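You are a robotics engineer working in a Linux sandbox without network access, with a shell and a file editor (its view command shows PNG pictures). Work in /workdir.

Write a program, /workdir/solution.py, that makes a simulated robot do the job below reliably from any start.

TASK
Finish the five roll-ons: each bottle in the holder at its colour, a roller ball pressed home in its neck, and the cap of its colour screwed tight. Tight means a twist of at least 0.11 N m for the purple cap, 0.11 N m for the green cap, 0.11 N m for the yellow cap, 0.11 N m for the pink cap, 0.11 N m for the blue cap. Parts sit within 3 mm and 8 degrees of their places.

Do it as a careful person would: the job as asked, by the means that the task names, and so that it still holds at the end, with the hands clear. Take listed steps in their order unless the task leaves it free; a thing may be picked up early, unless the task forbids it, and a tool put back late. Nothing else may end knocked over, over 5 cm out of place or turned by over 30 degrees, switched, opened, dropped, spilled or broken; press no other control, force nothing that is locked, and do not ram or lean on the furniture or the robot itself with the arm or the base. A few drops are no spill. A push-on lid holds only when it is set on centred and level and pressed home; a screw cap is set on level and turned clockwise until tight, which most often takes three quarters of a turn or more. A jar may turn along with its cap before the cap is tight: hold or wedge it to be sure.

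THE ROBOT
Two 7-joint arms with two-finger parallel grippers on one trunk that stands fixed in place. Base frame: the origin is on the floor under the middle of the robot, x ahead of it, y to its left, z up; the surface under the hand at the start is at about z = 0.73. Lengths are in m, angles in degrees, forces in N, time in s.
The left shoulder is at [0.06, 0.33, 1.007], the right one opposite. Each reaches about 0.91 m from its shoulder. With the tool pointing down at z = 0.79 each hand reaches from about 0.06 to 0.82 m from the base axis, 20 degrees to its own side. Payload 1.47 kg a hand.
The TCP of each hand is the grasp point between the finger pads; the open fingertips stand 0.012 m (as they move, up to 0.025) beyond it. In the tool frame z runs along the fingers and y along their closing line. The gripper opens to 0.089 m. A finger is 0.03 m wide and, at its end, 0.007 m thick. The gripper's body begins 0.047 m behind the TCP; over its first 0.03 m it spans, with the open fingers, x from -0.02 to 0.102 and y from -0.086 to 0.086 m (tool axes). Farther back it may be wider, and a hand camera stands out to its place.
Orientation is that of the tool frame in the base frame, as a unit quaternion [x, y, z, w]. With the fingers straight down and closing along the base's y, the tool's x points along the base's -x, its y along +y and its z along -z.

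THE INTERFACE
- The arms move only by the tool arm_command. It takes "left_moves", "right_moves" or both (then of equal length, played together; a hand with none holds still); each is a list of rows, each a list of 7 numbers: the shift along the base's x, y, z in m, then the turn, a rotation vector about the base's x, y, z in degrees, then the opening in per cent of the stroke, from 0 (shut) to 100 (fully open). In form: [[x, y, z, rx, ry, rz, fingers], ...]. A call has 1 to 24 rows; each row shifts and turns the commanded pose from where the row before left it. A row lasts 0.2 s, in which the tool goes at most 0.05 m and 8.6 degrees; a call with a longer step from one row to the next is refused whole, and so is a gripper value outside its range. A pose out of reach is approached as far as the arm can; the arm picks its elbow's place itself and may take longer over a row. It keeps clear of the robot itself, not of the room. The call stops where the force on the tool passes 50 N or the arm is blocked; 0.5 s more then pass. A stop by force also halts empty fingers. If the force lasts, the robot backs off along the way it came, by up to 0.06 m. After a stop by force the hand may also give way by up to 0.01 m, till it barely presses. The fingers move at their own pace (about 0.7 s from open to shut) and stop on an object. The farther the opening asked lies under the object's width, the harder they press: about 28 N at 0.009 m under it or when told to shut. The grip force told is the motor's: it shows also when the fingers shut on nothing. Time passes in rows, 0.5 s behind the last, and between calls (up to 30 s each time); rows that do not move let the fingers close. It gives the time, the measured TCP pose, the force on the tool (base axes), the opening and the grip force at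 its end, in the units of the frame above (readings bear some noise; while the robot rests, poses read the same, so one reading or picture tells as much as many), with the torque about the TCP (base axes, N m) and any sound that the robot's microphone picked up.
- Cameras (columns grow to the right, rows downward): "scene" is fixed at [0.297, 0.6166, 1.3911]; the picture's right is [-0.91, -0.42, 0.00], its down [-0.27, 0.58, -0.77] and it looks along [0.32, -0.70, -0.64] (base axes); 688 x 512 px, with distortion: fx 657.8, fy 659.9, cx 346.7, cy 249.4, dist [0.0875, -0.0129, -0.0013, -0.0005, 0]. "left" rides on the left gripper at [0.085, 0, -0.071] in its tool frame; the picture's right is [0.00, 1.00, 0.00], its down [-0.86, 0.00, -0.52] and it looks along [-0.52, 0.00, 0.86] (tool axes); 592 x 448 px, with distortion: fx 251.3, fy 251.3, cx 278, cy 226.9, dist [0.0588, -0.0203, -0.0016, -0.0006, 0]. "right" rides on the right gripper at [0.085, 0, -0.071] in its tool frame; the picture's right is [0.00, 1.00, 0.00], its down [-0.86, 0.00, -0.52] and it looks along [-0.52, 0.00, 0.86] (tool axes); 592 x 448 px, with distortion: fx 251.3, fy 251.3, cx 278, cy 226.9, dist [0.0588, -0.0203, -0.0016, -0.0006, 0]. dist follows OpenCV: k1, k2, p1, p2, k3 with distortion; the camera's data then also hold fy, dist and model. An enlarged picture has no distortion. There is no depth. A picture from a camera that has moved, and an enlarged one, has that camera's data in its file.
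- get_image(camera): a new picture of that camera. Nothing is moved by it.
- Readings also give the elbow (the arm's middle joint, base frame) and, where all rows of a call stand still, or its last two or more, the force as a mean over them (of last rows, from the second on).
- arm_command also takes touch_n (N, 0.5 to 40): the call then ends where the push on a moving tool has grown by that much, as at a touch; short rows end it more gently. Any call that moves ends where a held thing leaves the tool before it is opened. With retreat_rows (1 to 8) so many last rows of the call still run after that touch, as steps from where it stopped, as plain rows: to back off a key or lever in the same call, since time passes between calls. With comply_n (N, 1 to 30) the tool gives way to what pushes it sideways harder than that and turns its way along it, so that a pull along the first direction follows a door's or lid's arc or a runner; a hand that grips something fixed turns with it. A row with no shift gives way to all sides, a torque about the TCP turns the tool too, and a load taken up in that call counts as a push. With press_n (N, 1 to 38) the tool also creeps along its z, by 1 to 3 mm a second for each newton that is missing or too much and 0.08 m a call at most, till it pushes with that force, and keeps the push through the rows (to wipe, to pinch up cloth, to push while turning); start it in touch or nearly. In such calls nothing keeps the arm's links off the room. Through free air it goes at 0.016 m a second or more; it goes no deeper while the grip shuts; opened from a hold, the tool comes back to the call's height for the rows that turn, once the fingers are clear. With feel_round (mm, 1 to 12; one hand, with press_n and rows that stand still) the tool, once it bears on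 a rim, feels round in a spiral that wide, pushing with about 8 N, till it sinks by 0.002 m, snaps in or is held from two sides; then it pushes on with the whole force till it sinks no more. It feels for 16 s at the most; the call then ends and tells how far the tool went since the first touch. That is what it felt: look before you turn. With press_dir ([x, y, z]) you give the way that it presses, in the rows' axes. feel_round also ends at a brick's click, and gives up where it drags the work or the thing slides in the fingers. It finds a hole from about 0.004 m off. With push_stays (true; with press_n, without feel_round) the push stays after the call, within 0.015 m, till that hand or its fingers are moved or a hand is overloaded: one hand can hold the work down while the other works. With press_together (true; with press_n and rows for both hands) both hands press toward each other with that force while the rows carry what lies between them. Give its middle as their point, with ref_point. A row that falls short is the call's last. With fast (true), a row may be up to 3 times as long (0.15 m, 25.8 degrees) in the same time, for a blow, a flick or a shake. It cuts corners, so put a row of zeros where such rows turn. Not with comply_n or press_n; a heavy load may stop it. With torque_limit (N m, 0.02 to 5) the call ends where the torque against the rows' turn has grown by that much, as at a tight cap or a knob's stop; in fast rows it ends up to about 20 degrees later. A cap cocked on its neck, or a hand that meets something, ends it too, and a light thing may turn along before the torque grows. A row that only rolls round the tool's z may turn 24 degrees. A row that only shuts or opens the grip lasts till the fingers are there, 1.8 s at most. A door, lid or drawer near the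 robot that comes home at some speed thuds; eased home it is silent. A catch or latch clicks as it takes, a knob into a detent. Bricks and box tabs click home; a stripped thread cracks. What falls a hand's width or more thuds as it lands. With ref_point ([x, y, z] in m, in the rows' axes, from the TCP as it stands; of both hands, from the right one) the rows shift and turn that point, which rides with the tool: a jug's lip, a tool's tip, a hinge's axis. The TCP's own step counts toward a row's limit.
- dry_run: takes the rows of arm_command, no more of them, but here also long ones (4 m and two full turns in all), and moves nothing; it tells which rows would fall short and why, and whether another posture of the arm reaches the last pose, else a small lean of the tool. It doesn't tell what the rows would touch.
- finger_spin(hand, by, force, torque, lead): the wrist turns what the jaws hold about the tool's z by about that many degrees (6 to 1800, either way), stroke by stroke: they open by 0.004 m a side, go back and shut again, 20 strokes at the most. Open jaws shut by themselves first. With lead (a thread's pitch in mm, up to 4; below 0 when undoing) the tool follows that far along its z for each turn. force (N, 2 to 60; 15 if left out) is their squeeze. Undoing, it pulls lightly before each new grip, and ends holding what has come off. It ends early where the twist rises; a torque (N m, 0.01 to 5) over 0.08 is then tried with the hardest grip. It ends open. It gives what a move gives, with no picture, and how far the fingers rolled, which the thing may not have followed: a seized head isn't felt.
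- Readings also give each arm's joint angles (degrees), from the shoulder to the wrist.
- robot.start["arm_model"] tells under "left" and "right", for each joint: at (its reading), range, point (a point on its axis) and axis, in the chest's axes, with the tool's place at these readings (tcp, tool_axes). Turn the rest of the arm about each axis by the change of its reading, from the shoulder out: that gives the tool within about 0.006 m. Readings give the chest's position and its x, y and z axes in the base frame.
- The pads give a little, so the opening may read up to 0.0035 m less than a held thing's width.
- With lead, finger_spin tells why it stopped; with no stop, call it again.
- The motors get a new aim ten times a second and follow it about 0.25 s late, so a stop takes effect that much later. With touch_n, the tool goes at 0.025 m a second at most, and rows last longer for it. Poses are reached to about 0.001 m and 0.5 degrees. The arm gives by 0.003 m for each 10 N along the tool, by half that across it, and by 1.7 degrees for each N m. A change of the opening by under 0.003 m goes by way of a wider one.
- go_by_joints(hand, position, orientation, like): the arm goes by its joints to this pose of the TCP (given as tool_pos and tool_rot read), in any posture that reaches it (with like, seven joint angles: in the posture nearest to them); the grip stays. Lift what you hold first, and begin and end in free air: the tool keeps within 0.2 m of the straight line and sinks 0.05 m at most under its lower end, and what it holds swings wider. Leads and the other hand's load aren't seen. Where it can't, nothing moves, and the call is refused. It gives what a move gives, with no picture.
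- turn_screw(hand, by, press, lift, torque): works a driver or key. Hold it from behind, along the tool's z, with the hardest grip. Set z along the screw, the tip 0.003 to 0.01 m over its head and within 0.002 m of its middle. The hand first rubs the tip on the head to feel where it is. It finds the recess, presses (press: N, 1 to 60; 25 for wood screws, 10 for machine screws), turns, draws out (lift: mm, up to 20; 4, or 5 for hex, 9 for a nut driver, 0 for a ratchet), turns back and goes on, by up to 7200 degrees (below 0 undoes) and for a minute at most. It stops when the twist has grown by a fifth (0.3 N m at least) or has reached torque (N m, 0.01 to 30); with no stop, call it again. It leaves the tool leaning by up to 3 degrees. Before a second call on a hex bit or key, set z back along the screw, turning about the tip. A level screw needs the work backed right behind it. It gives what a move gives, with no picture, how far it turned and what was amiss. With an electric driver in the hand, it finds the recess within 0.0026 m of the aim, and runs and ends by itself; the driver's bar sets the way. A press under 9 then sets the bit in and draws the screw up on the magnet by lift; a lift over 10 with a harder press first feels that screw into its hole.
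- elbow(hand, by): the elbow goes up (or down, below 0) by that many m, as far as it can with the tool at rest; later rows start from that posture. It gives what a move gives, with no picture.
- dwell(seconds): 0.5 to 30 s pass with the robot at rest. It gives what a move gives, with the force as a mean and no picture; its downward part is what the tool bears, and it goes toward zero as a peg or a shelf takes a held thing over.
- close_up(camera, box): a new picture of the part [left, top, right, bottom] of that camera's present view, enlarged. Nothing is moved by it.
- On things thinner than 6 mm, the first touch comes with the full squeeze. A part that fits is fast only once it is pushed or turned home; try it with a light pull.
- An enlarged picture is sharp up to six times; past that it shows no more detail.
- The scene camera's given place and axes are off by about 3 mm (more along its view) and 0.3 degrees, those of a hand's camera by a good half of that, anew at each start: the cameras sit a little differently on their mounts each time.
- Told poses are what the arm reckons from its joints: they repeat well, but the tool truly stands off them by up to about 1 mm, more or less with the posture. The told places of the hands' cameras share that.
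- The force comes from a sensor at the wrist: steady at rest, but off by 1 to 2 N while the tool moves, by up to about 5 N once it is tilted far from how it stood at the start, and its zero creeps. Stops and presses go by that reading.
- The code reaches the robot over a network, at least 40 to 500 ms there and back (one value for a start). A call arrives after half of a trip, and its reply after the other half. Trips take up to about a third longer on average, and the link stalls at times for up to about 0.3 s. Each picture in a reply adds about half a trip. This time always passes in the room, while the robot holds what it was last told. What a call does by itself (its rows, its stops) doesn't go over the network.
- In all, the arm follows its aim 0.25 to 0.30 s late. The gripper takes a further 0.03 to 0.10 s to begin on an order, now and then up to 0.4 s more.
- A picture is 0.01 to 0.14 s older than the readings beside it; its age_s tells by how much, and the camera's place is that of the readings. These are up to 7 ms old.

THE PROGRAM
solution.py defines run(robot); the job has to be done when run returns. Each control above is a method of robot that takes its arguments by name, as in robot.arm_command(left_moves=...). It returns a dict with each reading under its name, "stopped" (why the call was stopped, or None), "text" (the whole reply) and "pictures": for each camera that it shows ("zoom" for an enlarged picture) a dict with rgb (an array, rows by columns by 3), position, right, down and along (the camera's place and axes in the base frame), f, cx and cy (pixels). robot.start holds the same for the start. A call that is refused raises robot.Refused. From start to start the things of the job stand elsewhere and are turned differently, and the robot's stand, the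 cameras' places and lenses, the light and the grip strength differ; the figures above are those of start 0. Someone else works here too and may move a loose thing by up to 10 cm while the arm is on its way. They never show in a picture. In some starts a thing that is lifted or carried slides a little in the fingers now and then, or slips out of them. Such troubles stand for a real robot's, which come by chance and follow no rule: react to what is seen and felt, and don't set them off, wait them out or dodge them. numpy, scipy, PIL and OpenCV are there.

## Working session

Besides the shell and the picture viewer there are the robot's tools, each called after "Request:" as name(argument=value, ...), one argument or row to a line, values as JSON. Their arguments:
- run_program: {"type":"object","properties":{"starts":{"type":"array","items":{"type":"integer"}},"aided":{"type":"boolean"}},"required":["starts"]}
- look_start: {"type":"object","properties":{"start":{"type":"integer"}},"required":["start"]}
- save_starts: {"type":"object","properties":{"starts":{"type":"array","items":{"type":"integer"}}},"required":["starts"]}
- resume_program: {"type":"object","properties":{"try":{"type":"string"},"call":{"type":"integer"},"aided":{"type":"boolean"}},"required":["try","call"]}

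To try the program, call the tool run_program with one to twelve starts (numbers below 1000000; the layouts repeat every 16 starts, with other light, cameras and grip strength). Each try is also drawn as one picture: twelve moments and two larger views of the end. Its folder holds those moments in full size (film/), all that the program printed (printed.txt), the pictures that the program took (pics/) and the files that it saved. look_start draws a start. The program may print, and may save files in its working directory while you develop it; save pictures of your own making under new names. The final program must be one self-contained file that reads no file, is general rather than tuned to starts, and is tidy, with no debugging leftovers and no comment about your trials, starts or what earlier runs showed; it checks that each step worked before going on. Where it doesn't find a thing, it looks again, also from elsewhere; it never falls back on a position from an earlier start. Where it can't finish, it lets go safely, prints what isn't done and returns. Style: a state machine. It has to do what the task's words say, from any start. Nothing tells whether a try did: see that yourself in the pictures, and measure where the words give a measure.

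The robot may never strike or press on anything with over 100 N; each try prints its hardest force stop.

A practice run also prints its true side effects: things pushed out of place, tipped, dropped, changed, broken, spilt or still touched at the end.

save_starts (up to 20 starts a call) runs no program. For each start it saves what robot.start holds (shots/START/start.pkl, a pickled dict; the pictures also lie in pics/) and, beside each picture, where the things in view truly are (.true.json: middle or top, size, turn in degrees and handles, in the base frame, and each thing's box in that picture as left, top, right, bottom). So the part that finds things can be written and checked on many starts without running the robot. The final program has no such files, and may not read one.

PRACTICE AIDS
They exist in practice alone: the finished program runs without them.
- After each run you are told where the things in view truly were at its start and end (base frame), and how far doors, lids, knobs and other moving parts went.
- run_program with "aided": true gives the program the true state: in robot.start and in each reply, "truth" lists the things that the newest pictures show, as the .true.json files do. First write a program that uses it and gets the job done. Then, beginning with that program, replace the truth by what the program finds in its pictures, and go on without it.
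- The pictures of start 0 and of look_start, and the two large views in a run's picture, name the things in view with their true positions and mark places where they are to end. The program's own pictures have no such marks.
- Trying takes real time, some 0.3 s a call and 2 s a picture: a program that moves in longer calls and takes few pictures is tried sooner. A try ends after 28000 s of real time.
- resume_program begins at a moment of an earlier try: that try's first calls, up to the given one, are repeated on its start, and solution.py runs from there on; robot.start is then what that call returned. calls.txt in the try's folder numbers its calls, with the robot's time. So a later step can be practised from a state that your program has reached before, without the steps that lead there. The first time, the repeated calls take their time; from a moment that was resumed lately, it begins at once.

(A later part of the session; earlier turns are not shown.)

```bash
cd /workdir && cat dev/s3*.py dev/s4*.py
```

```text
# ---------------------------------------------------------------------------- fitting shapes

def outline(pieces, thing, view, count):
    """Points on the outline of these pieces: in the base frame, and their normals in the picture."""
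    hulls = []
    for piece in map(thing.world, pieces):
        pixels = view.project(piece)
        order = cv2.convexHull(pixels.astype(np.float32), returnPoints=False).ravel()
        side = np.roll(pixels[order], -1, axis=0) - pixels[order]
        length = np.hypot(*side.T) + 1e-9
        hulls.append((piece[order], pixels[order], length, side[:, ::-1] * (1, -1) / length[:, None]))
    spacing = max(hull[2].sum() for hull in hulls) / count
    points, normals = [], []
    for hull in hulls:
        corners, _, length, normal = hull
        ends = np.cumsum(length)
        along = np.arange(min(spacing, ends[-1]) / 2, ends[-1], spacing)
        index = np.searchsorted(ends, along)
        share = ((along - ends[index]) / length[index] + 1)[:, None]
        spots = corners[index] * (1 - share) + np.roll(corners, -1, axis=0)[index] * share
        pixels, outside = view.project(spots), np.ones(len(spots), bool)
        for other in hulls:
            if other is not hull:
                outside &= (pixels @ other[3].T - (other[1] * other[3]).sum(1)).max(1) > 0
        points.append(spots[outside])
        normals.append(normal[index][outside])
    return np.vstack(points), np.vstack(normals)


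def features(thing, view):
    """What outlines the thing shows in this view: (pieces, the map they stand out in, samples)."""
    if thing.kind == "holder":
        return [(SHAPES["holder"], "white", 100)] + [
            ([patch(index)], colour, 60) for index, colour in enumerate(thing.colour)]
    if thing.kind == "pads":
        return [(SHAPES["pads"][:2], "black", 150), (SHAPES["pads"][2:], "black", 150)]
    pieces = [np.maximum(piece, (-1, -1, thing.sunk)) for piece in SHAPES[thing.kind]]
    if thing.kind != "bottle":
        return [(pieces, {"ball": "ball", "rack": "brown"}.get(thing.kind, thing.colour), 70)]
    found = [(pieces, thing.colour + " bottle", 80)]
    for side in (turn("z", yaw) for yaw in range(0, 360, 90)):
        label = box((WIDTH["bottle"] / 2,), *LABEL) @ side.T
        if view.facing(thing.world(label.mean(0)), thing.R @ side[:, 0]) > 0.12:
            found.append(([label], thing.colour, 30))
    return found


def trace(thing, view, reach):
    """Yields each visible outline, with pixels along lines across it out to reach either side."""
    if view.depth(thing.middle) < 0.03:
        return
    for pieces, name, count in features(thing, view):
        points, normals = outline(pieces, thing, view, count)
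        step = np.maximum(reach * view.focal[0] / np.maximum(view.depth(points), 0.03), 3) / 8
        lines = (view.project(points)[:, None]
                 + normals[:, None] * (step[:, None] * np.arange(-10, 11))[..., None])
        seen = view.read(view.clear, lines[:, (6, 10, 14)]).min(1) > 0.9
        if thing.kind == "holder":  # its shaded sides do not stand out from the table
            seen &= thing.local(points)[:, 2] > HOLDER_SIZE[2] - 1e-4
        if thing.kind == "bottle" and view.facing(thing.middle, thing.axis) > 0.8:  # its foot mirrors the table
            seen &= thing.local(points)[:, 2] > LABEL[1][0] - 1e-4
        if seen.any():
            yield name, points[seen], normals[seen], step[seen], lines[seen]


def traces(sights, reach):
    return ((view, found) for thing, views in sights for view in views for found in trace(thing, view, reach))


def find_edges(view, name, lines, sharp):
    """Where along each line the edge lies, in steps from its middle, and how sure that is."""
    likeness, clear = view.read(view.map(name), lines), view.read(view.clear, lines)
    drop = (likeness[:, :-4] + likeness[:, 1:-3] - likeness[:, 3:-1] - likeness[:, 4:]) / 2
    drop = np.maximum(drop, 0) * np.minimum(clear[:, :-4], clear[:, 4:])
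    sure, offsets = drop.max(1), np.arange(-8, 9)
    if sharp:
        colours = view.read(view.contrast, lines)
        sure = ramp(likeness[:, :7].mean(1) - likeness[:, -7:].mean(1), 0.05, 0.5) * clear.min(1)
        drop = np.linalg.norm(colours[:, 3:-1] - colours[:, 1:-3], axis=2)
    peak = (drop * np.exp(-offsets ** 2 / 128)).argmax(1)
    top = np.take_along_axis(drop, peak[:, None], 1)
    crest = np.maximum(drop - 0.6 * top, 0) * (abs(np.arange(17) - peak[:, None]) <= 4)
    return (crest @ offsets) / (crest.sum(1) + 1e-9), sure


def slide(direction, spread):
    return np.r_[direction, 0, 0, 0] * spread


def pivot(axis, spread):
    return np.r_[0, 0, 0, axis] * np.radians(spread)


def fit_together(sights, freedoms, reaches, sharp=False):
    """Moves things as one body till their outlines lie on the edges in the pictures.

    Sights are pairs of a thing and its views; the first thing is given back, as it was moved.
    A freedom is a slide or a pivot, as long as the body may plausibly be off that way.
    """
    freedoms = np.array(freedoms)
    amounts = np.zeros(len(freedoms))
    for reach in reaches:
        centre, rows, misses, weights = sights[0][0].middle, [], [], []
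        for view, (name, points, normals, step, lines) in traces(sights, reach):
            offset, sure = find_edges(view, name, lines, sharp)
            moves = freedoms[:, None, :3] + np.cross(freedoms[:, None, 3:], points - centre)
            pixels = (view.project(points + 1e-3 * moves) - lines[:, 10]) * 1e3
            rows.append((pixels * normals).sum(2).T / step[:, None])
            misses.append(offset)
            weights.append(sure)
        if not rows:
            break
        rows, misses, weights = np.vstack(rows), np.concatenate(misses), np.concatenate(weights)
        change = np.zeros(len(freedoms))
        for tolerance in (8, 4, 2.5, 2):
            trusted = rows.T * (weights / (1 + ((misses - rows @ change) / tolerance) ** 2) ** 2 / 16)
            change = np.linalg.solve(trusted @ rows + np.eye(len(freedoms)), trusted @ misses - amounts)
        amounts += change
        twist = change @ freedoms
        spin = Rotation.from_rotvec(twist[3:]).as_matrix()
        sights = [(thing.at(centre + twist[:3] + spin @ (thing.p - centre), spin @ thing.R), views)
                  for thing, views in sights]
    thing = copy.copy(sights[0][0])
    thing.score = match(sights)
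    return thing


def fit(thing, views, freedoms, reaches, sharp=False):
    return fit_together([(thing, views)], freedoms, reaches, sharp)


def match(sights, reach=0.002):
    """How well the things' outlines agree with the pictures, 0 to 1. For the holder, colours alone count."""
    total = count = 0.0
    for view, (name, *_, lines) in traces(sights, reach):
        if name in COLOURS or sights[0][0].kind != "holder":
            likeness = view.read(view.map(name), lines[:, (3, 5, 15, 17)])
            total += (likeness[:, :2].mean(1) - likeness[:, 2:].mean(1)).sum()
            count += len(lines)
    return total / max(count, 40)


def best_fit(guesses):
    return max(guesses, key=lambda guess: guess.score)


def on_floor(thing):
    """The freedoms of a thing that rests on a level surface."""
    level = [slide((1, 0, 0), 0.02), slide((0, 1, 0), 0.02)]
    round_ = thing.kind in ("ball", "cap") and not thing.lying
    return level if round_ else level + [pivot(UP, 30)]


def camera_error(view, p, R):
    """How far the hand camera sits from its nominal place, told by the open fingers in a picture."""
    pads = Thing("pads", None, p, R)
    view.hide([pads.world(box((-0.015,), (-0.2, 0.2), (-0.06, -0.012)))], 0)
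    freedoms = [slide(axis, 0.003) for axis in R.T]
    guesses = [fit(pads.at(p + R @ (shift, 0, -shift)), [view], freedoms, (0.005, 0.003, 0.002, 0.0015))
               for shift in (-0.003, 0, 0.003)]
    pads = fit(best_fit(guesses), [view], freedoms, (0.001, 0.001), sharp=True)
    return (p - pads.p) @ R, pads.score


# ---------------------------------------------------------------------------- finding things

CELL = 0.002
GRID_X, GRID_Y = np.arange(0.2, 1.0, CELL), np.arange(-0.6, 0.66, CELL)
GRID = np.dstack(np.meshgrid(GRID_X, GRID_Y, indexing="ij"))
NEAR_EDGE = 0.26  # nothing is looked for closer to the robot than this
BOARD_SLOPE = 2.0
LYING_PITCH = {"bottle": 90, "ball": 97, "cap": 90}
HOLES = {"holder": ("bottle", POCKET_PITCH), "rack": ("ball", RACK_PITCH)}
SUNK = {"bottle": 0.020, "ball": BALL_STEM, "cap": 0.0}  # how deep a part stands in its hole
GOOD_MATCH = {"bottle": 0.33, "ball": 0.45, "cap": 0.5, "holder": 0.5, "rack": 0.3}
DOUBT = 0.2  # taken off a find's match for each time that it has come to nothing


def cell(points):
    index = np.round((np.asarray(points)[..., :2] - (GRID_X[0], GRID_Y[0])) / CELL).astype(int)
    return np.clip(index[..., 0], 0, len(GRID_X) - 1), np.clip(index[..., 1], 0, len(GRID_Y) - 1)


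def heights(things):
    """For each cell of the grid, the height of the table or of the highest of these things."""
    result = np.full(GRID.shape[:2], TABLE, np.float32)
    for piece in sorted((p for thing in things for p in thing.pieces), key=lambda p: p[:, 2].max()):
        corners = ((piece[:, 1::-1] - (GRID_Y[0], GRID_X[0])) / CELL * 16).round().astype(np.int32)
        cv2.fillConvexPoly(result, cv2.convexHull(corners), float(piece[:, 2].max()), shift=4)
    return result


def votes(views, name, level):
    """For each cell, how much the pictures agree that it holds this class at that height."""
    points = np.dstack([GRID, np.broadcast_to(level, GRID.shape[:2])]).astype(np.float32)
    total, weight = np.zeros(GRID.shape[:2], np.float32), 1e-3
    for view in views:
        pixels = view.project(points)
        seen = view.read(view.clear, pixels) / np.maximum(view.depth(points), 0.05)
        total, weight = total + seen * view.read(view.map(name), pixels), weight + seen
    return (total / weight).astype(np.float32)


def blur(image, radius):
    return cv2.GaussianBlur(image, (0, 0), radius / CELL)


def peaks(image, count, least):
    found = np.argwhere((image >= cv2.dilate(image, np.ones((11, 11)))) & (image > least))
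    found = found[np.argsort(-image[tuple(found.T)])][:count]
    return [GRID[i, j] for i, j in found]


def best_placement(terms):
    """The place and yaw at which a pattern of (map, offset) terms sums highest."""
    best = (-np.inf, None, None)
    for yaw in range(0, 360, 3):
        total = 0
        for image, offset in terms:
            steps = np.round(turn("z", yaw)[:2, :2] @ offset / (2 * CELL)).astype(int)
            total = total + np.roll(image[::2, ::2], -steps, (0, 1))
        if total.max() > best[0]:
            best = (total.max(), GRID[::2, ::2][np.unravel_index(total.argmax(), total.shape)], yaw)
    return best[1:]


def holder_guesses(views, known):
    """Rough poses of the holder. Its marks are read when it is first seen."""
    top = TABLE + HOLDER_SIZE[2]
    marks, body = blur(votes(views, "colour", top), 0.004), blur(votes(views, "white", top), 0.004)
    along = (np.arange(5) - 2) * POCKET_PITCH
    xy, yaw = best_placement([(marks, (x, PATCH_Y)) for x in along]
                             + [(0.5 * body, (x, -PATCH_Y)) for x in along]
                             + [(-0.5 * body, (x, y)) for x in along[::2] for y in (-0.05, 0.05)])
    if known:
        return [standing("holder", known.colour, *pose)
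                for pose in ((known.p, TABLE, known.yaw), (xy, TABLE, yaw), (xy, TABLE, yaw + 180))]
    holder = standing("holder", None, xy, TABLE, yaw)
    spots = cell(holder.world([patch(index).mean(0) for index in range(5)]))
    reading = np.array([blur(votes(views, colour, top), 0.004)[spots] for colour in COLOURS])
    order = max(itertools.permutations(range(5)), key=lambda order: reading[order, range(5)].sum())
    holder.colour = [COLOURS[index] for index in order]
    return [holder]


def find_rack(views):
    wood = blur(votes(views, "brown", TABLE + RACK_SIZE[2]), 0.004)
    along = (np.arange(6) - 2.5) * 0.04
    xy, yaw = best_placement([(wood, (x, y)) for x in along for y in (-0.01, 0.01)]
                             + [(-wood, (x, y)) for x in along for y in (-0.033, 0.033)]
                             + [(-2 * wood, (x, 0)) for x in (-0.122, 0.122)])
    rack = standing("rack", None, xy, TABLE, yaw)
    rack = fit(rack, views, on_floor(rack), (0.01, 0.006, 0.004))
    return rack if rack.score > GOOD_MATCH["rack"] else None


def likely_places(kind, colour, views, floor):
    """A map that is high where such a part may be, whichever way up."""
    if kind == "ball":
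        white = votes(views, "ball", floor + 0.009)
        return blur(white, 0.004) - 1.5 * blur(white, 0.014)
    if kind == "cap":
        return blur(votes(views, colour, floor + 0.013), 0.006)
    label = blur(votes(views, colour, floor + 0.015) + votes(views, colour, floor + 0.025), 0.005)
    glass = blur(votes(views, "glass", floor + 0.008) + votes(views, "glass", floor + 0.05), 0.008)
    return np.sqrt(label * glass * blur(votes(views, colour + " bottle", floor + 0.015), 0.008)) / 2


def settle(kind, colour, xy, views, fixtures):
    """The pose, standing or fallen, in which such a part near xy best explains the pictures."""
    level, sunk = float(heights(fixtures)[cell(xy)]), 0.0
    views = [view for view in views if view.shows(np.r_[xy, level + 0.01])]
    views = sorted(views, key=lambda view: -view.scale(np.r_[xy, level]))[:4]
    for fixture in fixtures:
        takes, pitch = HOLES[fixture.kind]
        holes = fixture.world(box((np.arange(5) - 2) * pitch, (0,), (0,)))
        if kind == takes and min(gap(hole, xy) for hole in holes) < 0.009:
            sunk = SUNK[kind]

    def best(guesses):
        return best_fit(fit(guess, views, on_floor(guess), (0.008, 0.005, 0.003)) for guess in guesses)

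    def lie(middle, yaw):
        return resting(kind, colour, middle, level, yaw, LYING_PITCH[kind])

    yaws = (0, 30, 60) if kind == "bottle" else (0,)
    upright = best(standing(kind, colour, xy, level - sunk, yaw, sunk) for yaw in yaws)
    fallen = best(lie(xy, yaw) for yaw in range(0, 360, 45))
    fallen = best(lie(fallen.middle + fallen.axis * shift * LENGTH[kind], fallen.yaw + half)
                  for shift in (0, -0.2, 0.2) for half in (0, 180))
    if kind == "bottle":
        on_its_neck = best([resting(kind, colour, upright.p, level, upright.yaw, 180)])
        if on_its_neck.score > max(upright.score, fallen.score) + 0.12:
            return on_its_neck
    return fallen if fallen.score > upright.score + 0.02 else upright


def right_way_round(cap, views):
    """The cap, end for end if the pictures say so: its open end is dark inside a lighter rim."""
    evidence = 0.0
    for view in (view for view in views if view.shows(cap.middle)):
        seen = fit(cap, [view], [slide(axis, 0.002) for axis in view.axes[:2]], (0.003, 0.002))
        for sign, end in ((1, seen), (-1, seen.flipped())):
            rings = end.world(lathe((0.0112, 0), (0.008, 0)))
            rim, inside = view.read(view.tones[2], view.project(rings)).reshape(2, -1)
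            weight = ramp(view.facing(end.p, -end.axis), 0.4, 0.7) * view.shows(rings).all()
            evidence += sign * weight * (min(np.median(rim - inside), 0.6) - 0.3)
    return cap.flipped() if evidence < -0.03 else cap


def strangers(views, things):
    """Heights of whatever else stands about: the space that no picture shows to be empty."""
    empty = []
    for view in views:
        known = view.cover([piece for thing in things for piece in thing.pieces], 4)
        bare = (cv2.blur(view.map("table"), (3, 3)) > 0.6) | known
        bare = cv2.morphologyEx(bare.astype(np.uint8), cv2.MORPH_OPEN, np.ones((7, 7)))
        _, labels, stats, _ = cv2.connectedComponentsWithStats(bare, connectivity=4)
        empty.append((bare * (stats[labels, cv2.CC_STAT_AREA] > 600) * view.clear).astype(np.float32))
    coarse = GRID[::2, ::2]
    result, solid = np.full(coarse.shape[:2], TABLE, np.float32), coarse[..., 0] > NEAR_EDGE
    for z in TABLE + np.arange(0.004, 0.27, 0.008):
        points = np.c_[coarse[solid], np.full(solid.sum(), z)]
        seen = np.max([view.read(image, view.project(points)) for view, image in zip(views, empty)], axis=0)
        solid[solid] = seen < 0.9
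        result[solid] = z + 0.004
    result = cv2.resize(result, GRID.shape[1::-1], interpolation=cv2.INTER_NEAREST)

    # The instruction boards at the back lean away, which pictures from the front cannot show.
    tall = ((result > TABLE + 0.1) & (GRID[..., 0] > 0.7)).astype(np.uint8)
    board = np.maximum.accumulate(cv2.morphologyEx(tall, cv2.MORPH_OPEN, np.ones((9, 41))), axis=0)
    board = cv2.dilate(board, np.ones((5, 5))) > 0
    slope = TABLE + 0.01 + BOARD_SLOPE * CELL * np.cumsum(board, axis=0)
    return np.where(board, np.minimum(slope, TABLE + 0.27), result).astype(np.float32)


def bare(view, point, radius=0.003):
    """Whether the picture, as far as it shows that place, has nothing but table there."""
    spots = point + box(*[np.linspace(-radius, radius, 7)] * 2, (0,))
    table = view.read(view.map("table"), view.project(spots[view.shows(spots)]))
    return table.sum() >= 0.8 * len(table)


def shiny_top(ball, view):
    """Whether a close picture shows the mirroring steel ball on this white part."""
    centre = ball.world((0, 0, 0.022))
    spots = centre + box(*[np.linspace(-0.003, 0.003, 9)] * 2, (0,)) @ view.axes
    light = view.read(view.tones[2], view.project(spots))
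    return ball.lying or np.ptp(np.percentile(light, (5, 95))) > 0.3


def likeness(part, views):
    """How much the place of a seated part has that part's own look in the pictures, 0 to 1."""
    pixels = [np.zeros(1)]
    for view in views:
        pieces, name, _ = features(part, view)[-1]
        pieces = pieces[1:2] if part.kind == "ball" else pieces  # its flange, which hides the dark neck
        pixels.append(view.map(name)[view.cover(map(part.world, pieces)) & (view.clear > 0.9)])
    return np.concatenate(pixels).mean()


def find_parts(views, wanted, fixtures, seated, doubts):
    """Looks for the wanted (kind, colour) parts all over the table."""
    floor = heights(fixtures)
    taken = cv2.dilate((heights(seated) > TABLE).astype(np.uint8), np.ones((7, 7))) > 0
    zone = (GRID[..., 0] > NEAR_EDGE) & (GRID[..., 0] < 0.93) & ~taken
    parts = []
    for kind, colour in dict.fromkeys(wanted):
        count = wanted.count((kind, colour))
        spots = peaks(likely_places(kind, colour, views, floor) * zone, 2 * count + 2, 0.1)
        guesses = [settle(kind, colour, xy, views, fixtures) for xy in spots]
        for guess in guesses:
            guess.score -= DOUBT * sum(gap(guess.middle, doubt.middle) < 0.012 for doubt in doubts)
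        for guess in sorted(guesses, key=lambda guess: -guess.score):
            apart = all(gap(guess.middle, part.middle) > 0.012 for part in parts if part.kind == kind)
            if count and apart and guess.score > GOOD_MATCH[kind]:
                parts.append(right_way_round(guess, views) if kind == "cap" else guess)
                count -= 1
    return parts
```

```bash
cd /workdir && cat dev/s5*.py dev/s6*.py
```

```text
# ---------------------------------------------------------------------------- planning

UPPER_ARM, FOREARM, WRIST_BACK, WRIST_OFFSET = 0.2977, 0.3511, 0.2468, 0.076
SHOULDER = {hand: np.array([0.06, 0.33 * SIDE[hand], 1.007]) for hand in HANDS}
PARK = {hand: np.array([0.3, 0.45 * SIDE[hand], 1.0]) for hand in HANDS}
CRUISE = TABLE + 0.122  # the fingers and their load travel above this, clear of every part
TILTS = (0, 8, 16, 24, 31, 37)
ANY_YAW = range(0, 360, 15)
ASIDES = (0, -0.006, 0.006)


@cache
def hand_corners(opening):
    return np.vstack(finger_pieces(opening) + BODY_PIECES)


@dataclass
class Pose:
    """A pose of the tool with its closing line level.

    At yaw 0 the hand camera faces ahead; the tilt leans the fingers toward the camera's side.
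    """
    p: np.ndarray
    yaw: float
    tilt: float

    @cached_property
    def R(self):
        return turn("z", self.yaw) @ turn("y", -self.tilt) @ np.diag([1.0, -1.0, -1.0])

    def shifted(self, shift):
        return Pose(self.p + shift, self.yaw, self.tilt)

    def near(self, other, distance, angle):
        return (np.linalg.norm(self.p - other.p) < distance and abs(wrap(self.yaw - other.yaw)) < angle
                and abs(self.tilt - other.tilt) < max(angle / 4, 1))

    def toward(self, other, share):
        return Pose(self.p + share * (other.p - self.p), self.yaw + share * (other.yaw - self.yaw),
                    self.tilt + share * (other.tilt - self.tilt))

    def steps(self, other, step, turn_step=8.2):
        """Poses on the straight way to the other one."""
        angle = np.hypot(other.yaw - self.yaw, other.tilt - self.tilt)
        count = int(max(np.linalg.norm(other.p - self.p) / step, angle / turn_step) + 1)
        return [self.toward(other, (index + 1) / count) for index in range(count)]

    def world(self, local):
        return local @ self.R.T + self.p

    def take(self, thing):
        """The thing in the tool frame."""
        return thing.at((thing.p - self.p) @ self.R, self.R.T @ thing.R)

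    def hold(self, held):
        """The held thing in the base frame."""
        return held.at(self.world(held.p), self.R @ held.R)

    def cruising(self, opening, held=None):
        """This pose at the height for travelling."""
        points = np.vstack([hand_corners(opening), *(held.pieces if held else [])])
        return self.shifted(UP * (CRUISE - self.world(points)[:, 2].min()))

    def unwound(self, hand):
        """This pose with the yaw that the wrist reaches without winding up."""
        ahead = heading(self.p - WRIST_BACK * self.R[:, 2] - SHOULDER[hand])
        return Pose(self.p, ahead + wrap(self.yaw - ahead), self.tilt)


def pinching(point, yaw, tilt, width):
    """The pose whose fingertips, shut to that width, end at that point."""
    pose = Pose(np.asarray(point, float), yaw, tilt)
    return pose.shifted(-pose.R[:, 2] * fingertip(width))


def strain(hand, pose):
    """A cost for how awkward the pose is for the arm; infinite where it is out of reach."""
    along = pose.R[:, 2]
    wrist = pose.p - WRIST_BACK * along
    other = HANDS[1 - HANDS.index(hand)]
    if any(gap(point, place) < 0.26 for point in (pose.p, wrist) for place in (PARK[other], SHOULDER[other])):
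        return np.inf
    wrist = wrist - SHOULDER[hand]
    twist = abs(wrap(pose.yaw - heading(wrist)))
    aside = wrist - (wrist @ along) * along
    wrist = wrist - WRIST_OFFSET * aside / np.linalg.norm(aside)
    span = np.linalg.norm(wrist)
    if not 0.2 < span < 0.638 or twist > 125:
        return np.inf
    droop = np.degrees(np.arccos((FOREARM ** 2 + span ** 2 - UPPER_ARM ** 2) / (2 * FOREARM * span))
                       - np.arcsin(wrist[2] / span))
    forearm, side, above = (turn("z", heading(wrist)) @ turn("y", droop)).T
    bend = np.degrees(np.arccos(along @ forearm))
    swivel = abs(heading((-along @ above, along @ side)))
    if bend < 14 or swivel > 110:
        return np.inf
    return (3 * ramp(span, 0.605, 0.638) ** 2 + 2 * ramp(bend, 30, 14) ** 2
            + (twist / 110) ** 2 + (swivel / 90) ** 2)


def scatter(pieces, spacing):
    """Points all through these convex pieces."""
    share = np.linspace(0, 1, 17)[:, None, None, None]
    points = np.vstack([(piece[:, None] * share + piece * (1 - share)).reshape(-1, 3) for piece in pieces])
    points = points[np.unique(np.round(points / spacing), axis=0, return_index=True)[1]]
    return np.vstack([points, *pieces])


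@cache
def hand_points(*openings):
    """Points of the hand at these openings, and the room that each one is to be given."""
    fingers = [finger_pieces(opening) for opening in openings]
    ends = scatter([pieces[index] for pieces in fingers for index in (0, 1, 4, 5)], 0.005)
    links = scatter([pieces[index] for pieces in fingers for index in (2, 3, 6, 7)], 0.008)
    body = scatter(BODY_PIECES, 0.014)
    margins = np.repeat((0.0005, 0.003, 0.008), (len(ends), len(links), len(body)))
    return np.vstack([ends, links, body]), margins


class Room:
    """The free room over the table: at each level, the distance to whatever is higher."""
    LEVELS = TABLE + np.r_[np.arange(0, 0.12, 0.002), np.arange(0.12, 0.29, 0.01)]

    def __init__(self, height):
        free = (cv2.distanceTransform((height < level + 2e-4).astype(np.uint8), cv2.DIST_L2, 5)
                for level in self.LEVELS)
        self.millimetres = np.array([(np.minimum(cells, 100) * CELL * 1000).astype(np.uint8) for cells in free])

    def clearance(self, pose, *openings):
        points, margins = hand_points(*openings)
        points = pose.world(points)
        level = np.searchsorted(self.LEVELS, points[:, 2] - margins) - 1
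        if level.min() < 0:
            return -1.0
        return float((self.millimetres[(level, *cell(points))] / 1000 - CELL / 2 - margins).min())

    def cost(self, hand, pose, width, opening):
        """How hard it is to come straight down to this pose and to shut or open the fingers there."""
        clearance = self.clearance(pose, width, opening)
        if clearance <= 0:
            return np.inf
        return max(strain(hand, pose), strain(hand, pose.cruising(opening))) + 4 * ramp(clearance, 0.012, 0) ** 2

    def easiest(self, hand, poses, width, *spares):
        """Cost, pose and opening of the best of these poses; each further spare opening costs more."""
        best = (np.inf, None, None)
        for least, pose in sorted(((strain(hand, pose), pose) for pose in poses), key=lambda pair: pair[0]):
            for extra, spare in enumerate(spares):
                if least + extra < best[0]:
                    opening = round(width + spare, 4)
                    cost = self.cost(hand, pose, width, opening) + extra
                    best = (cost, pose, opening) if cost < best[0] else best
        return best

    def free_spots(self):
        """Places on the table in front of the robot, the roomiest first."""
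        middle = (abs(GRID[..., 0] - 0.5) < 0.14) & (abs(GRID[..., 1]) < 0.32)
        room = np.minimum(self.millimetres[0] / 1000, 0.14) * middle
        spots = []
        while len(spots) < 8 and room.max() > 0.035:
            spots.append(np.r_[GRID[np.unravel_index(room.argmax(), room.shape)], TABLE])
            room[np.hypot(*np.moveaxis(GRID - spots[-1][:2], 2, 0)) < 0.07] = 0
        return spots


def finger_dip(tilt):
    """How far a tilted finger's corner hangs below the middle of its end."""
    return 0.0118 * abs(np.sin(np.radians(tilt))) + 0.0042 * (1 - np.cos(np.radians(tilt)))


# How far along a part, from its base, the fingertips end: when it stands, when it is to be stood up,
# and when it is carried lying. A ball is held best by its body, clear of its flange.
GRIP_AT = {"bottle": 0.037, "ball": 0.0118, "cap": 0.014}
RIGHTING_AT = {"bottle": 0.034, "ball": 0.013, "cap": 0.016}
MOVING_AT = {"bottle": (0.029, 0.021, 0.037), "ball": (0.027, 0.02, 0.013, 0.006), "cap": (0.0175, 0.01, 0.025)}
RIGHTING_TILT = {"bottle": 50, "ball": 59, "cap": 52}


def grip_yaws(part):
    return part.yaw + np.arange(0, 360, 90) if part.kind == "bottle" else ANY_YAW


def upright_grips(part, tilt, aside):
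    """Grips on a standing part, which sits that far off the middle of the pads."""
    height = max(GRIP_AT[part.kind] + 0.003 * np.tan(np.radians(tilt)), part.sunk + finger_dip(tilt) + 0.002)
    if height > GRIP_AT[part.kind] + 0.005:
        return []
    return [pinching(part.world((0, 0, height)) + turn("z", yaw) @ (aside, 0, aside * np.tan(np.radians(tilt))),
                     yaw, tilt, WIDTH[part.kind]) for yaw in grip_yaws(part)]


def lying_grip(part, along, yaw, tilt):
    """The pose whose fingers' ends cross the lying part's axis that far from its base."""
    floor = np.vstack(part.pieces)[:, 2].min()
    point = part.world((0, 0, along))
    rise = max(floor + finger_dip(tilt) + 0.002, point[2] - 0.007) - point[2]
    ahead = rise / np.tan(np.radians(tilt)) if abs(tilt) > 40 else 0
    return pinching(point + turn("z", yaw) @ (ahead, 0, rise), yaw, tilt, WIDTH[part.kind])


def moving_grips(part):
    """Grips that carry a lying part as it lies, each with its cost."""
    return [(rank + abs(tilt) / 20, lying_grip(part, along, part.yaw + half, tilt))
            for rank, along in enumerate(MOVING_AT[part.kind]) for half in (0, 180) for tilt in (0, 12, -12, 24, -24)]


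def righting_grip(part):
    """The slanting grip from which a lying part can be stood up."""
    return lying_grip(part, RIGHTING_AT[part.kind], part.yaw + 180, RIGHTING_TILT[part.kind])


def standing_tilt(held):
    """The tool's tilt at which the held part stands upright."""
    return float(np.degrees(np.arctan2(held.axis[0], -held.axis[2])))


def placing(held, place, yaw, tilt):
    """The pose that has the held part resting on the place."""
    pose = Pose(np.zeros(3), yaw, tilt)
    part = pose.hold(held)
    foot = part.p if part.upright else np.r_[part.middle[:2], np.vstack(part.pieces)[:, 2].min()]
    return pose.shifted(place - foot)


def laying_grips(part):
    """The slanting grips from which a part that stands on its head can be laid down."""
    flat = resting(part.kind, part.colour, part.p, TABLE, 0, 90)
    held = righting_grip(flat).take(flat)
    return [placing(held, part.flipped().p, yaw, standing_tilt(held)) for yaw in grip_yaws(part)]


def following(grip, before, after):
    """The grip, carried along to where the part truly is; None if it is not much as was thought."""
    spin = wrap(after.yaw - before.yaw, 90) if after.lying or after.kind == "bottle" else 0
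    if before.axis @ after.axis < 0.95 or abs(spin) > 15 or gap(before.middle, after.middle) > 0.012:
        return None
    return Pose(after.middle + turn("z", spin) @ (grip.p - before.middle), grip.yaw + spin, grip.tilt)


# ---------------------------------------------------------------------------- the scene

# Heights over a pocket's floor: of each part's base when it is home, and of what it passes on its way there.
HOME = {"bottle": 0.0, "ball": 0.063, "cap": 0.0585}
RIM = {"bottle": 0.020, "ball": 0.072, "cap": 0.089}
LIKENESS = {"bottle": 0.35, "ball": 0.3, "cap": 0.6}  # above which a seated part counts as seen
CLOSE_MATCH = {"bottle": 0.3, "ball": 0.6, "cap": 0.55, "holder": 0.6}
GRIP_SPARES, RELEASE_SPARE = (0.015, 0.008), 0.010
DETOUR = 15  # the cost of setting a part down on the way


@dataclass
class Plan:
    """Who takes a part how, and where to: into a colour's pocket or, without one, onto the table."""
    cost: float
    hand: str
    part: Thing
    grip: Pose
    opening: float = None
    release: Pose = None
    colour: str = None


class Scene:
    """What is known to be where, and the ways to move it."""

    def __init__(self):
        self.holder = self.rack = None
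        self.loose = []
        self.filled = dict.fromkeys(COLOURS, 0)  # how many parts each pocket has
        self.fast = set()  # (kind, colour) of the balls that are pressed home and the caps that are tight
        self.doubts = []  # finds that came to nothing
        self.barred = []  # hands and poses that did not work
        self.strangers = heights([])
        self.overhead = Room(self.strangers)

    def seat(self, kind, colour):
        """The part as it is to sit at that colour."""
        return Thing(kind, None if kind == "ball" else colour, pocket(self.holder, colour) + UP * HOME[kind],
                     turn("z", self.holder.yaw), SUNK[kind])

    def stack(self, colour):
        return [self.seat(kind, colour) for kind in KINDS[:self.filled[colour]]]

    def seated(self, but=None):
        return [part for colour in COLOURS if colour != but for part in self.stack(colour)]

    @property
    def fixtures(self):
        return [thing for thing in (self.holder, self.rack) if thing]

    def room(self, part=None, colour=None):
        """The room that is left by everything but this part and this colour's stack."""
        things = self.fixtures + self.seated(but=colour) + [other for other in self.loose if other is not part]
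        return Room(np.maximum(self.strangers, heights(things)))

    def restack(self, colour, count):
        self.filled[colour] = count
        self.fast -= {(kind, colour) for kind in KINDS[count:]}

    def survey(self, views):
        """Finds everything anew in these pictures of the whole table."""
        self.loose = []
        holder = best_fit(fit_together(self.sights(guess, views), on_floor(guess), (0.01, 0.006, 0.004))
                          for guess in holder_guesses(views, self.holder))
        if holder.score < GOOD_MATCH["holder"]:
            raise Trouble("the holder is not to be seen")
        self.holder, self.rack = holder, find_rack(views)
        wanted = [(kind, None if kind == "ball" else colour)
                  for colour in COLOURS for kind in KINDS[self.filled[colour]:]]
        self.loose = find_parts(views, wanted, self.fixtures, self.seated(), self.doubts)
        self.strangers = strangers(views, self.fixtures + self.seated() + self.loose)
        self.overhead = Room(self.strangers)

    def unblocked(self, thing, views, held=()):
        """The views without the parts that may stand before this one."""
        others = [other for other in self.seated() + self.loose if gap(other.middle, thing.middle) > 0.006]
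        return [view.without([*held, *(other for other in others
                                       if view.depth(other.middle) < view.depth(thing.middle))]) for view in views]

    def refit(self, part, views):
        """The loose part as these close pictures show it."""
        views = self.unblocked(part, views)
        found = settle(part.kind, part.colour, part.middle[:2], views, self.fixtures)
        if part.kind == "cap":
            found = right_way_round(found.flipped() if found.axis @ part.axis < 0 else found, views)
        return fit(found, views, on_floor(found), (0.0015, 0.001), sharp=True)

    def changed(self, view, point):
        """Whether the picture shows bare table where something near the point was last seen."""
        spots = [part.middle for part in self.loose] + [pocket(self.holder, colour) for colour in COLOURS]
        return any(gap(spot, point) < 0.17 and view.shows(spot) and bare(view, spot) for spot in spots)

    def block(self, spot):
        """Notes that something unknown stands at this spot."""
        near = np.hypot(*np.moveaxis(GRID - spot[:2], 2, 0)) < 0.03
        self.strangers[near] = np.maximum(self.strangers[near], TABLE + LENGTH["bottle"])

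    def sights(self, holder, views, held=()):
        """The holder at this pose and the parts in it, each with its own unblocked views."""
        scene = copy.copy(self)
        scene.holder = holder
        sights = [(holder, [view.without([*held, *scene.seated(), *self.loose]) for view in views])]
        for colour in COLOURS:
            stack = scene.stack(colour)
            sights += [(part, scene.unblocked(part, views, [*held, *stack[index + 1:]]))
                       for index, part in enumerate(stack)
                       if part.kind == "bottle" or (part.kind == "cap" and ("cap", colour) in self.fast)]
        return sights

    def refit_holder(self, views, held=()):
        """Fits the holder, with what is in it, to close pictures; the arm's readings may be a little off."""
        holder = standing("holder", self.holder.colour, self.holder.p, TABLE, self.holder.yaw)
        slack = [slide((1, 0, 0), 0.002), slide((0, 1, 0), 0.002), pivot(UP, 0.4)]
        moved = fit_together(self.sights(holder, views, held), on_floor(holder), (0.014, 0.01, 0.006, 0.004))
        stayed, moved = (fit_together(self.sights(guess, views, held), slack, (0.003, 0.002))
                         for guess in (holder, moved))
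        holder = moved if moved.score > stayed.score + 0.04 else stayed
        holder = fit_together(self.sights(holder, views, held), [*slack, slide(UP, 0.0004)], (0.0015, 0.001), True)
        if match(self.sights(holder, views, held)[:1]) < CLOSE_MATCH["holder"]:
            raise Trouble("the holder is not where it was")
        self.holder = holder

    def refit_seated(self, kind, colour, views, held=(), rise=0.0002):
        """The part in this colour's stack as close pictures show it; it may stand higher by about rise."""
        part = self.seat(kind, colour)
        views = self.unblocked(part, views, [*held, *self.stack(colour)[KINDS.index(kind) + 1:]])
        freedoms = [slide((1, 0, 0), 0.0006), slide((0, 1, 0), 0.0006), slide(UP, rise)]
        freedoms += [pivot(UP, 2)] * (kind == "bottle")
        part = best_fit(fit(part.at(part.p + UP * start), views, freedoms, (0.004, 0.002)) for start in (0, rise))
        return fit(part, views, freedoms, (0.0015, 0.001), sharp=True)

    def count(self, colour, views):
        """How many parts close pictures show in this colour's stack."""
        parts = [self.seat(kind, colour) for kind in KINDS]
        bottle, ball, cap = (likeness(part, self.unblocked(part, views)) > LIKENESS[part.kind] for part in parts)
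        return 0 if not bottle else 3 if cap else 2 if ball else 1

    def allowed(self, hand, pose):
        return not any(hand == who and pose.near(barred, 0.02, 20) for who, barred in self.barred)

    def easiest(self, room, hand, poses, kind, *spares):
        return room.easiest(hand, [pose for pose in poses if self.allowed(hand, pose)], WIDTH[kind], *spares)

    def upright_plans(self, part, room):
        """The best grip on a standing part for each hand and tilt, as plans that lead nowhere yet."""
        for hand, tilt in itertools.product(HANDS, TILTS):
            options = []
            for aside in ASIDES:
                cost, grip, opening = self.easiest(room, hand, upright_grips(part, tilt, aside), part.kind, *GRIP_SPARES)
                options.append(Plan(cost + tilt / 20 + 1.5 * (aside != 0), hand, part, grip, opening))
            yield from sorted((plan for plan in options if plan.grip), key=lambda plan: plan.cost)[:1]

    def onto(self, plan, room, places, yaws, tilt):
        """The plan, carried on to the easiest way of setting its part on one of these places."""
        held = plan.grip.take(plan.part)
        poses = [placing(held, place, yaw, tilt) for place in places for yaw in yaws]
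        cost, release, _ = self.easiest(room, plan.hand, poses, held.kind, RELEASE_SPARE)
        return replace(plan, cost=plan.cost + cost, release=release)

    def plans(self, parts, colours):
        """Ways to bring one of these parts home, or at least nearer to that."""
        rooms, plans = cache(lambda colour: self.room(colour=colour)), []
        for part in parts:
            room = self.room(part)
            if not part.upright:
                plans += self.righting_plans(part, room) if part.lying else self.laying_plans(part, room)
                continue
            for plan, colour in itertools.product(self.upright_plans(part, room), colours):
                seat = self.seat(part.kind, colour)
                free = all(other is part or gap(other.middle, seat.p) > 0.02 for other in self.loose)
                if free and part.colour in (None, colour):
                    plans.append(self.onto(replace(plan, colour=colour), rooms(colour), [seat.p], grip_yaws(seat),
                                           plan.grip.tilt))
        return [plan for plan in plans if np.isfinite(plan.cost)]

    def relay_plans(self, part):
        """Ways to set an upright part down on a free spot between the hands."""
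        room = self.room(part)
        spots = [spot for spot in room.free_spots() if gap(spot, part.middle) > 0.06]
        plans = [self.onto(replace(plan, cost=plan.cost + 20 * gap(spot, (0.5, 0))), room, [spot], ANY_YAW, plan.grip.tilt)
                 for plan in self.upright_plans(part, room) for spot in spots]
        return [plan for plan in plans if np.isfinite(plan.cost)]

    def laying_plans(self, part, room):
        """Ways to lay a part down that stands on its head."""
        for hand in HANDS:
            cost, grip, opening = self.easiest(room, hand, laying_grips(part), part.kind, *GRIP_SPARES)
            if grip:
                yield self.onto(Plan(DETOUR + cost, hand, part, grip, opening), room, room.free_spots(), ANY_YAW,
                                RIGHTING_TILT[part.kind])

    def righting_plans(self, part, room):
        """Ways to stand a lying part up, or to lay it where that can be done."""
        spots, slanting = room.free_spots(), righting_grip(part)
        held = slanting.take(part)
        for hand in HANDS:
            standing_up = self.onto(Plan(DETOUR, hand, part, slanting), room, spots, ANY_YAW, standing_tilt(held))
            cost, _, opening = self.easiest(room, hand, [slanting], part.kind, *GRIP_SPARES)
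            yield replace(standing_up, cost=standing_up.cost + cost, opening=opening)

            later = self.onto(standing_up, room, spots, ANY_YAW, slanting.tilt)
            for mover, (extra, grip) in itertools.product(HANDS if later.release else (), moving_grips(part)):
                cost, grip, opening = self.easiest(room, mover, [grip], part.kind, *GRIP_SPARES)
                if grip:
                    laid = later.release.hold(held)
                    yield self.onto(Plan(later.cost + 4 + extra + cost, mover, part, grip, opening), room,
                                    [np.r_[laid.middle[:2], TABLE]], [grip.yaw + laid.yaw - part.yaw], grip.tilt)

    def over(self, colour, arm):
        """Hand and pose for working straight down on this colour's stack, if possible near the arm's pose."""
        top = self.seat("cap", colour).world((0, 0, GRIP_AT["cap"]))
        options = [(hand, pinching(top, yaw, 0, WIDTH["cap"])) for hand in HANDS for yaw in range(0, 360, 10)]
        return min(options, key=lambda option: strain(option[0], option[1].cruising(0.04)) + strain(*option)
                   + (option[0] != arm.hand) + abs(wrap(option[1].yaw - arm.pose.yaw)) / 200
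                   + 100 * (not self.allowed(*option)))
```

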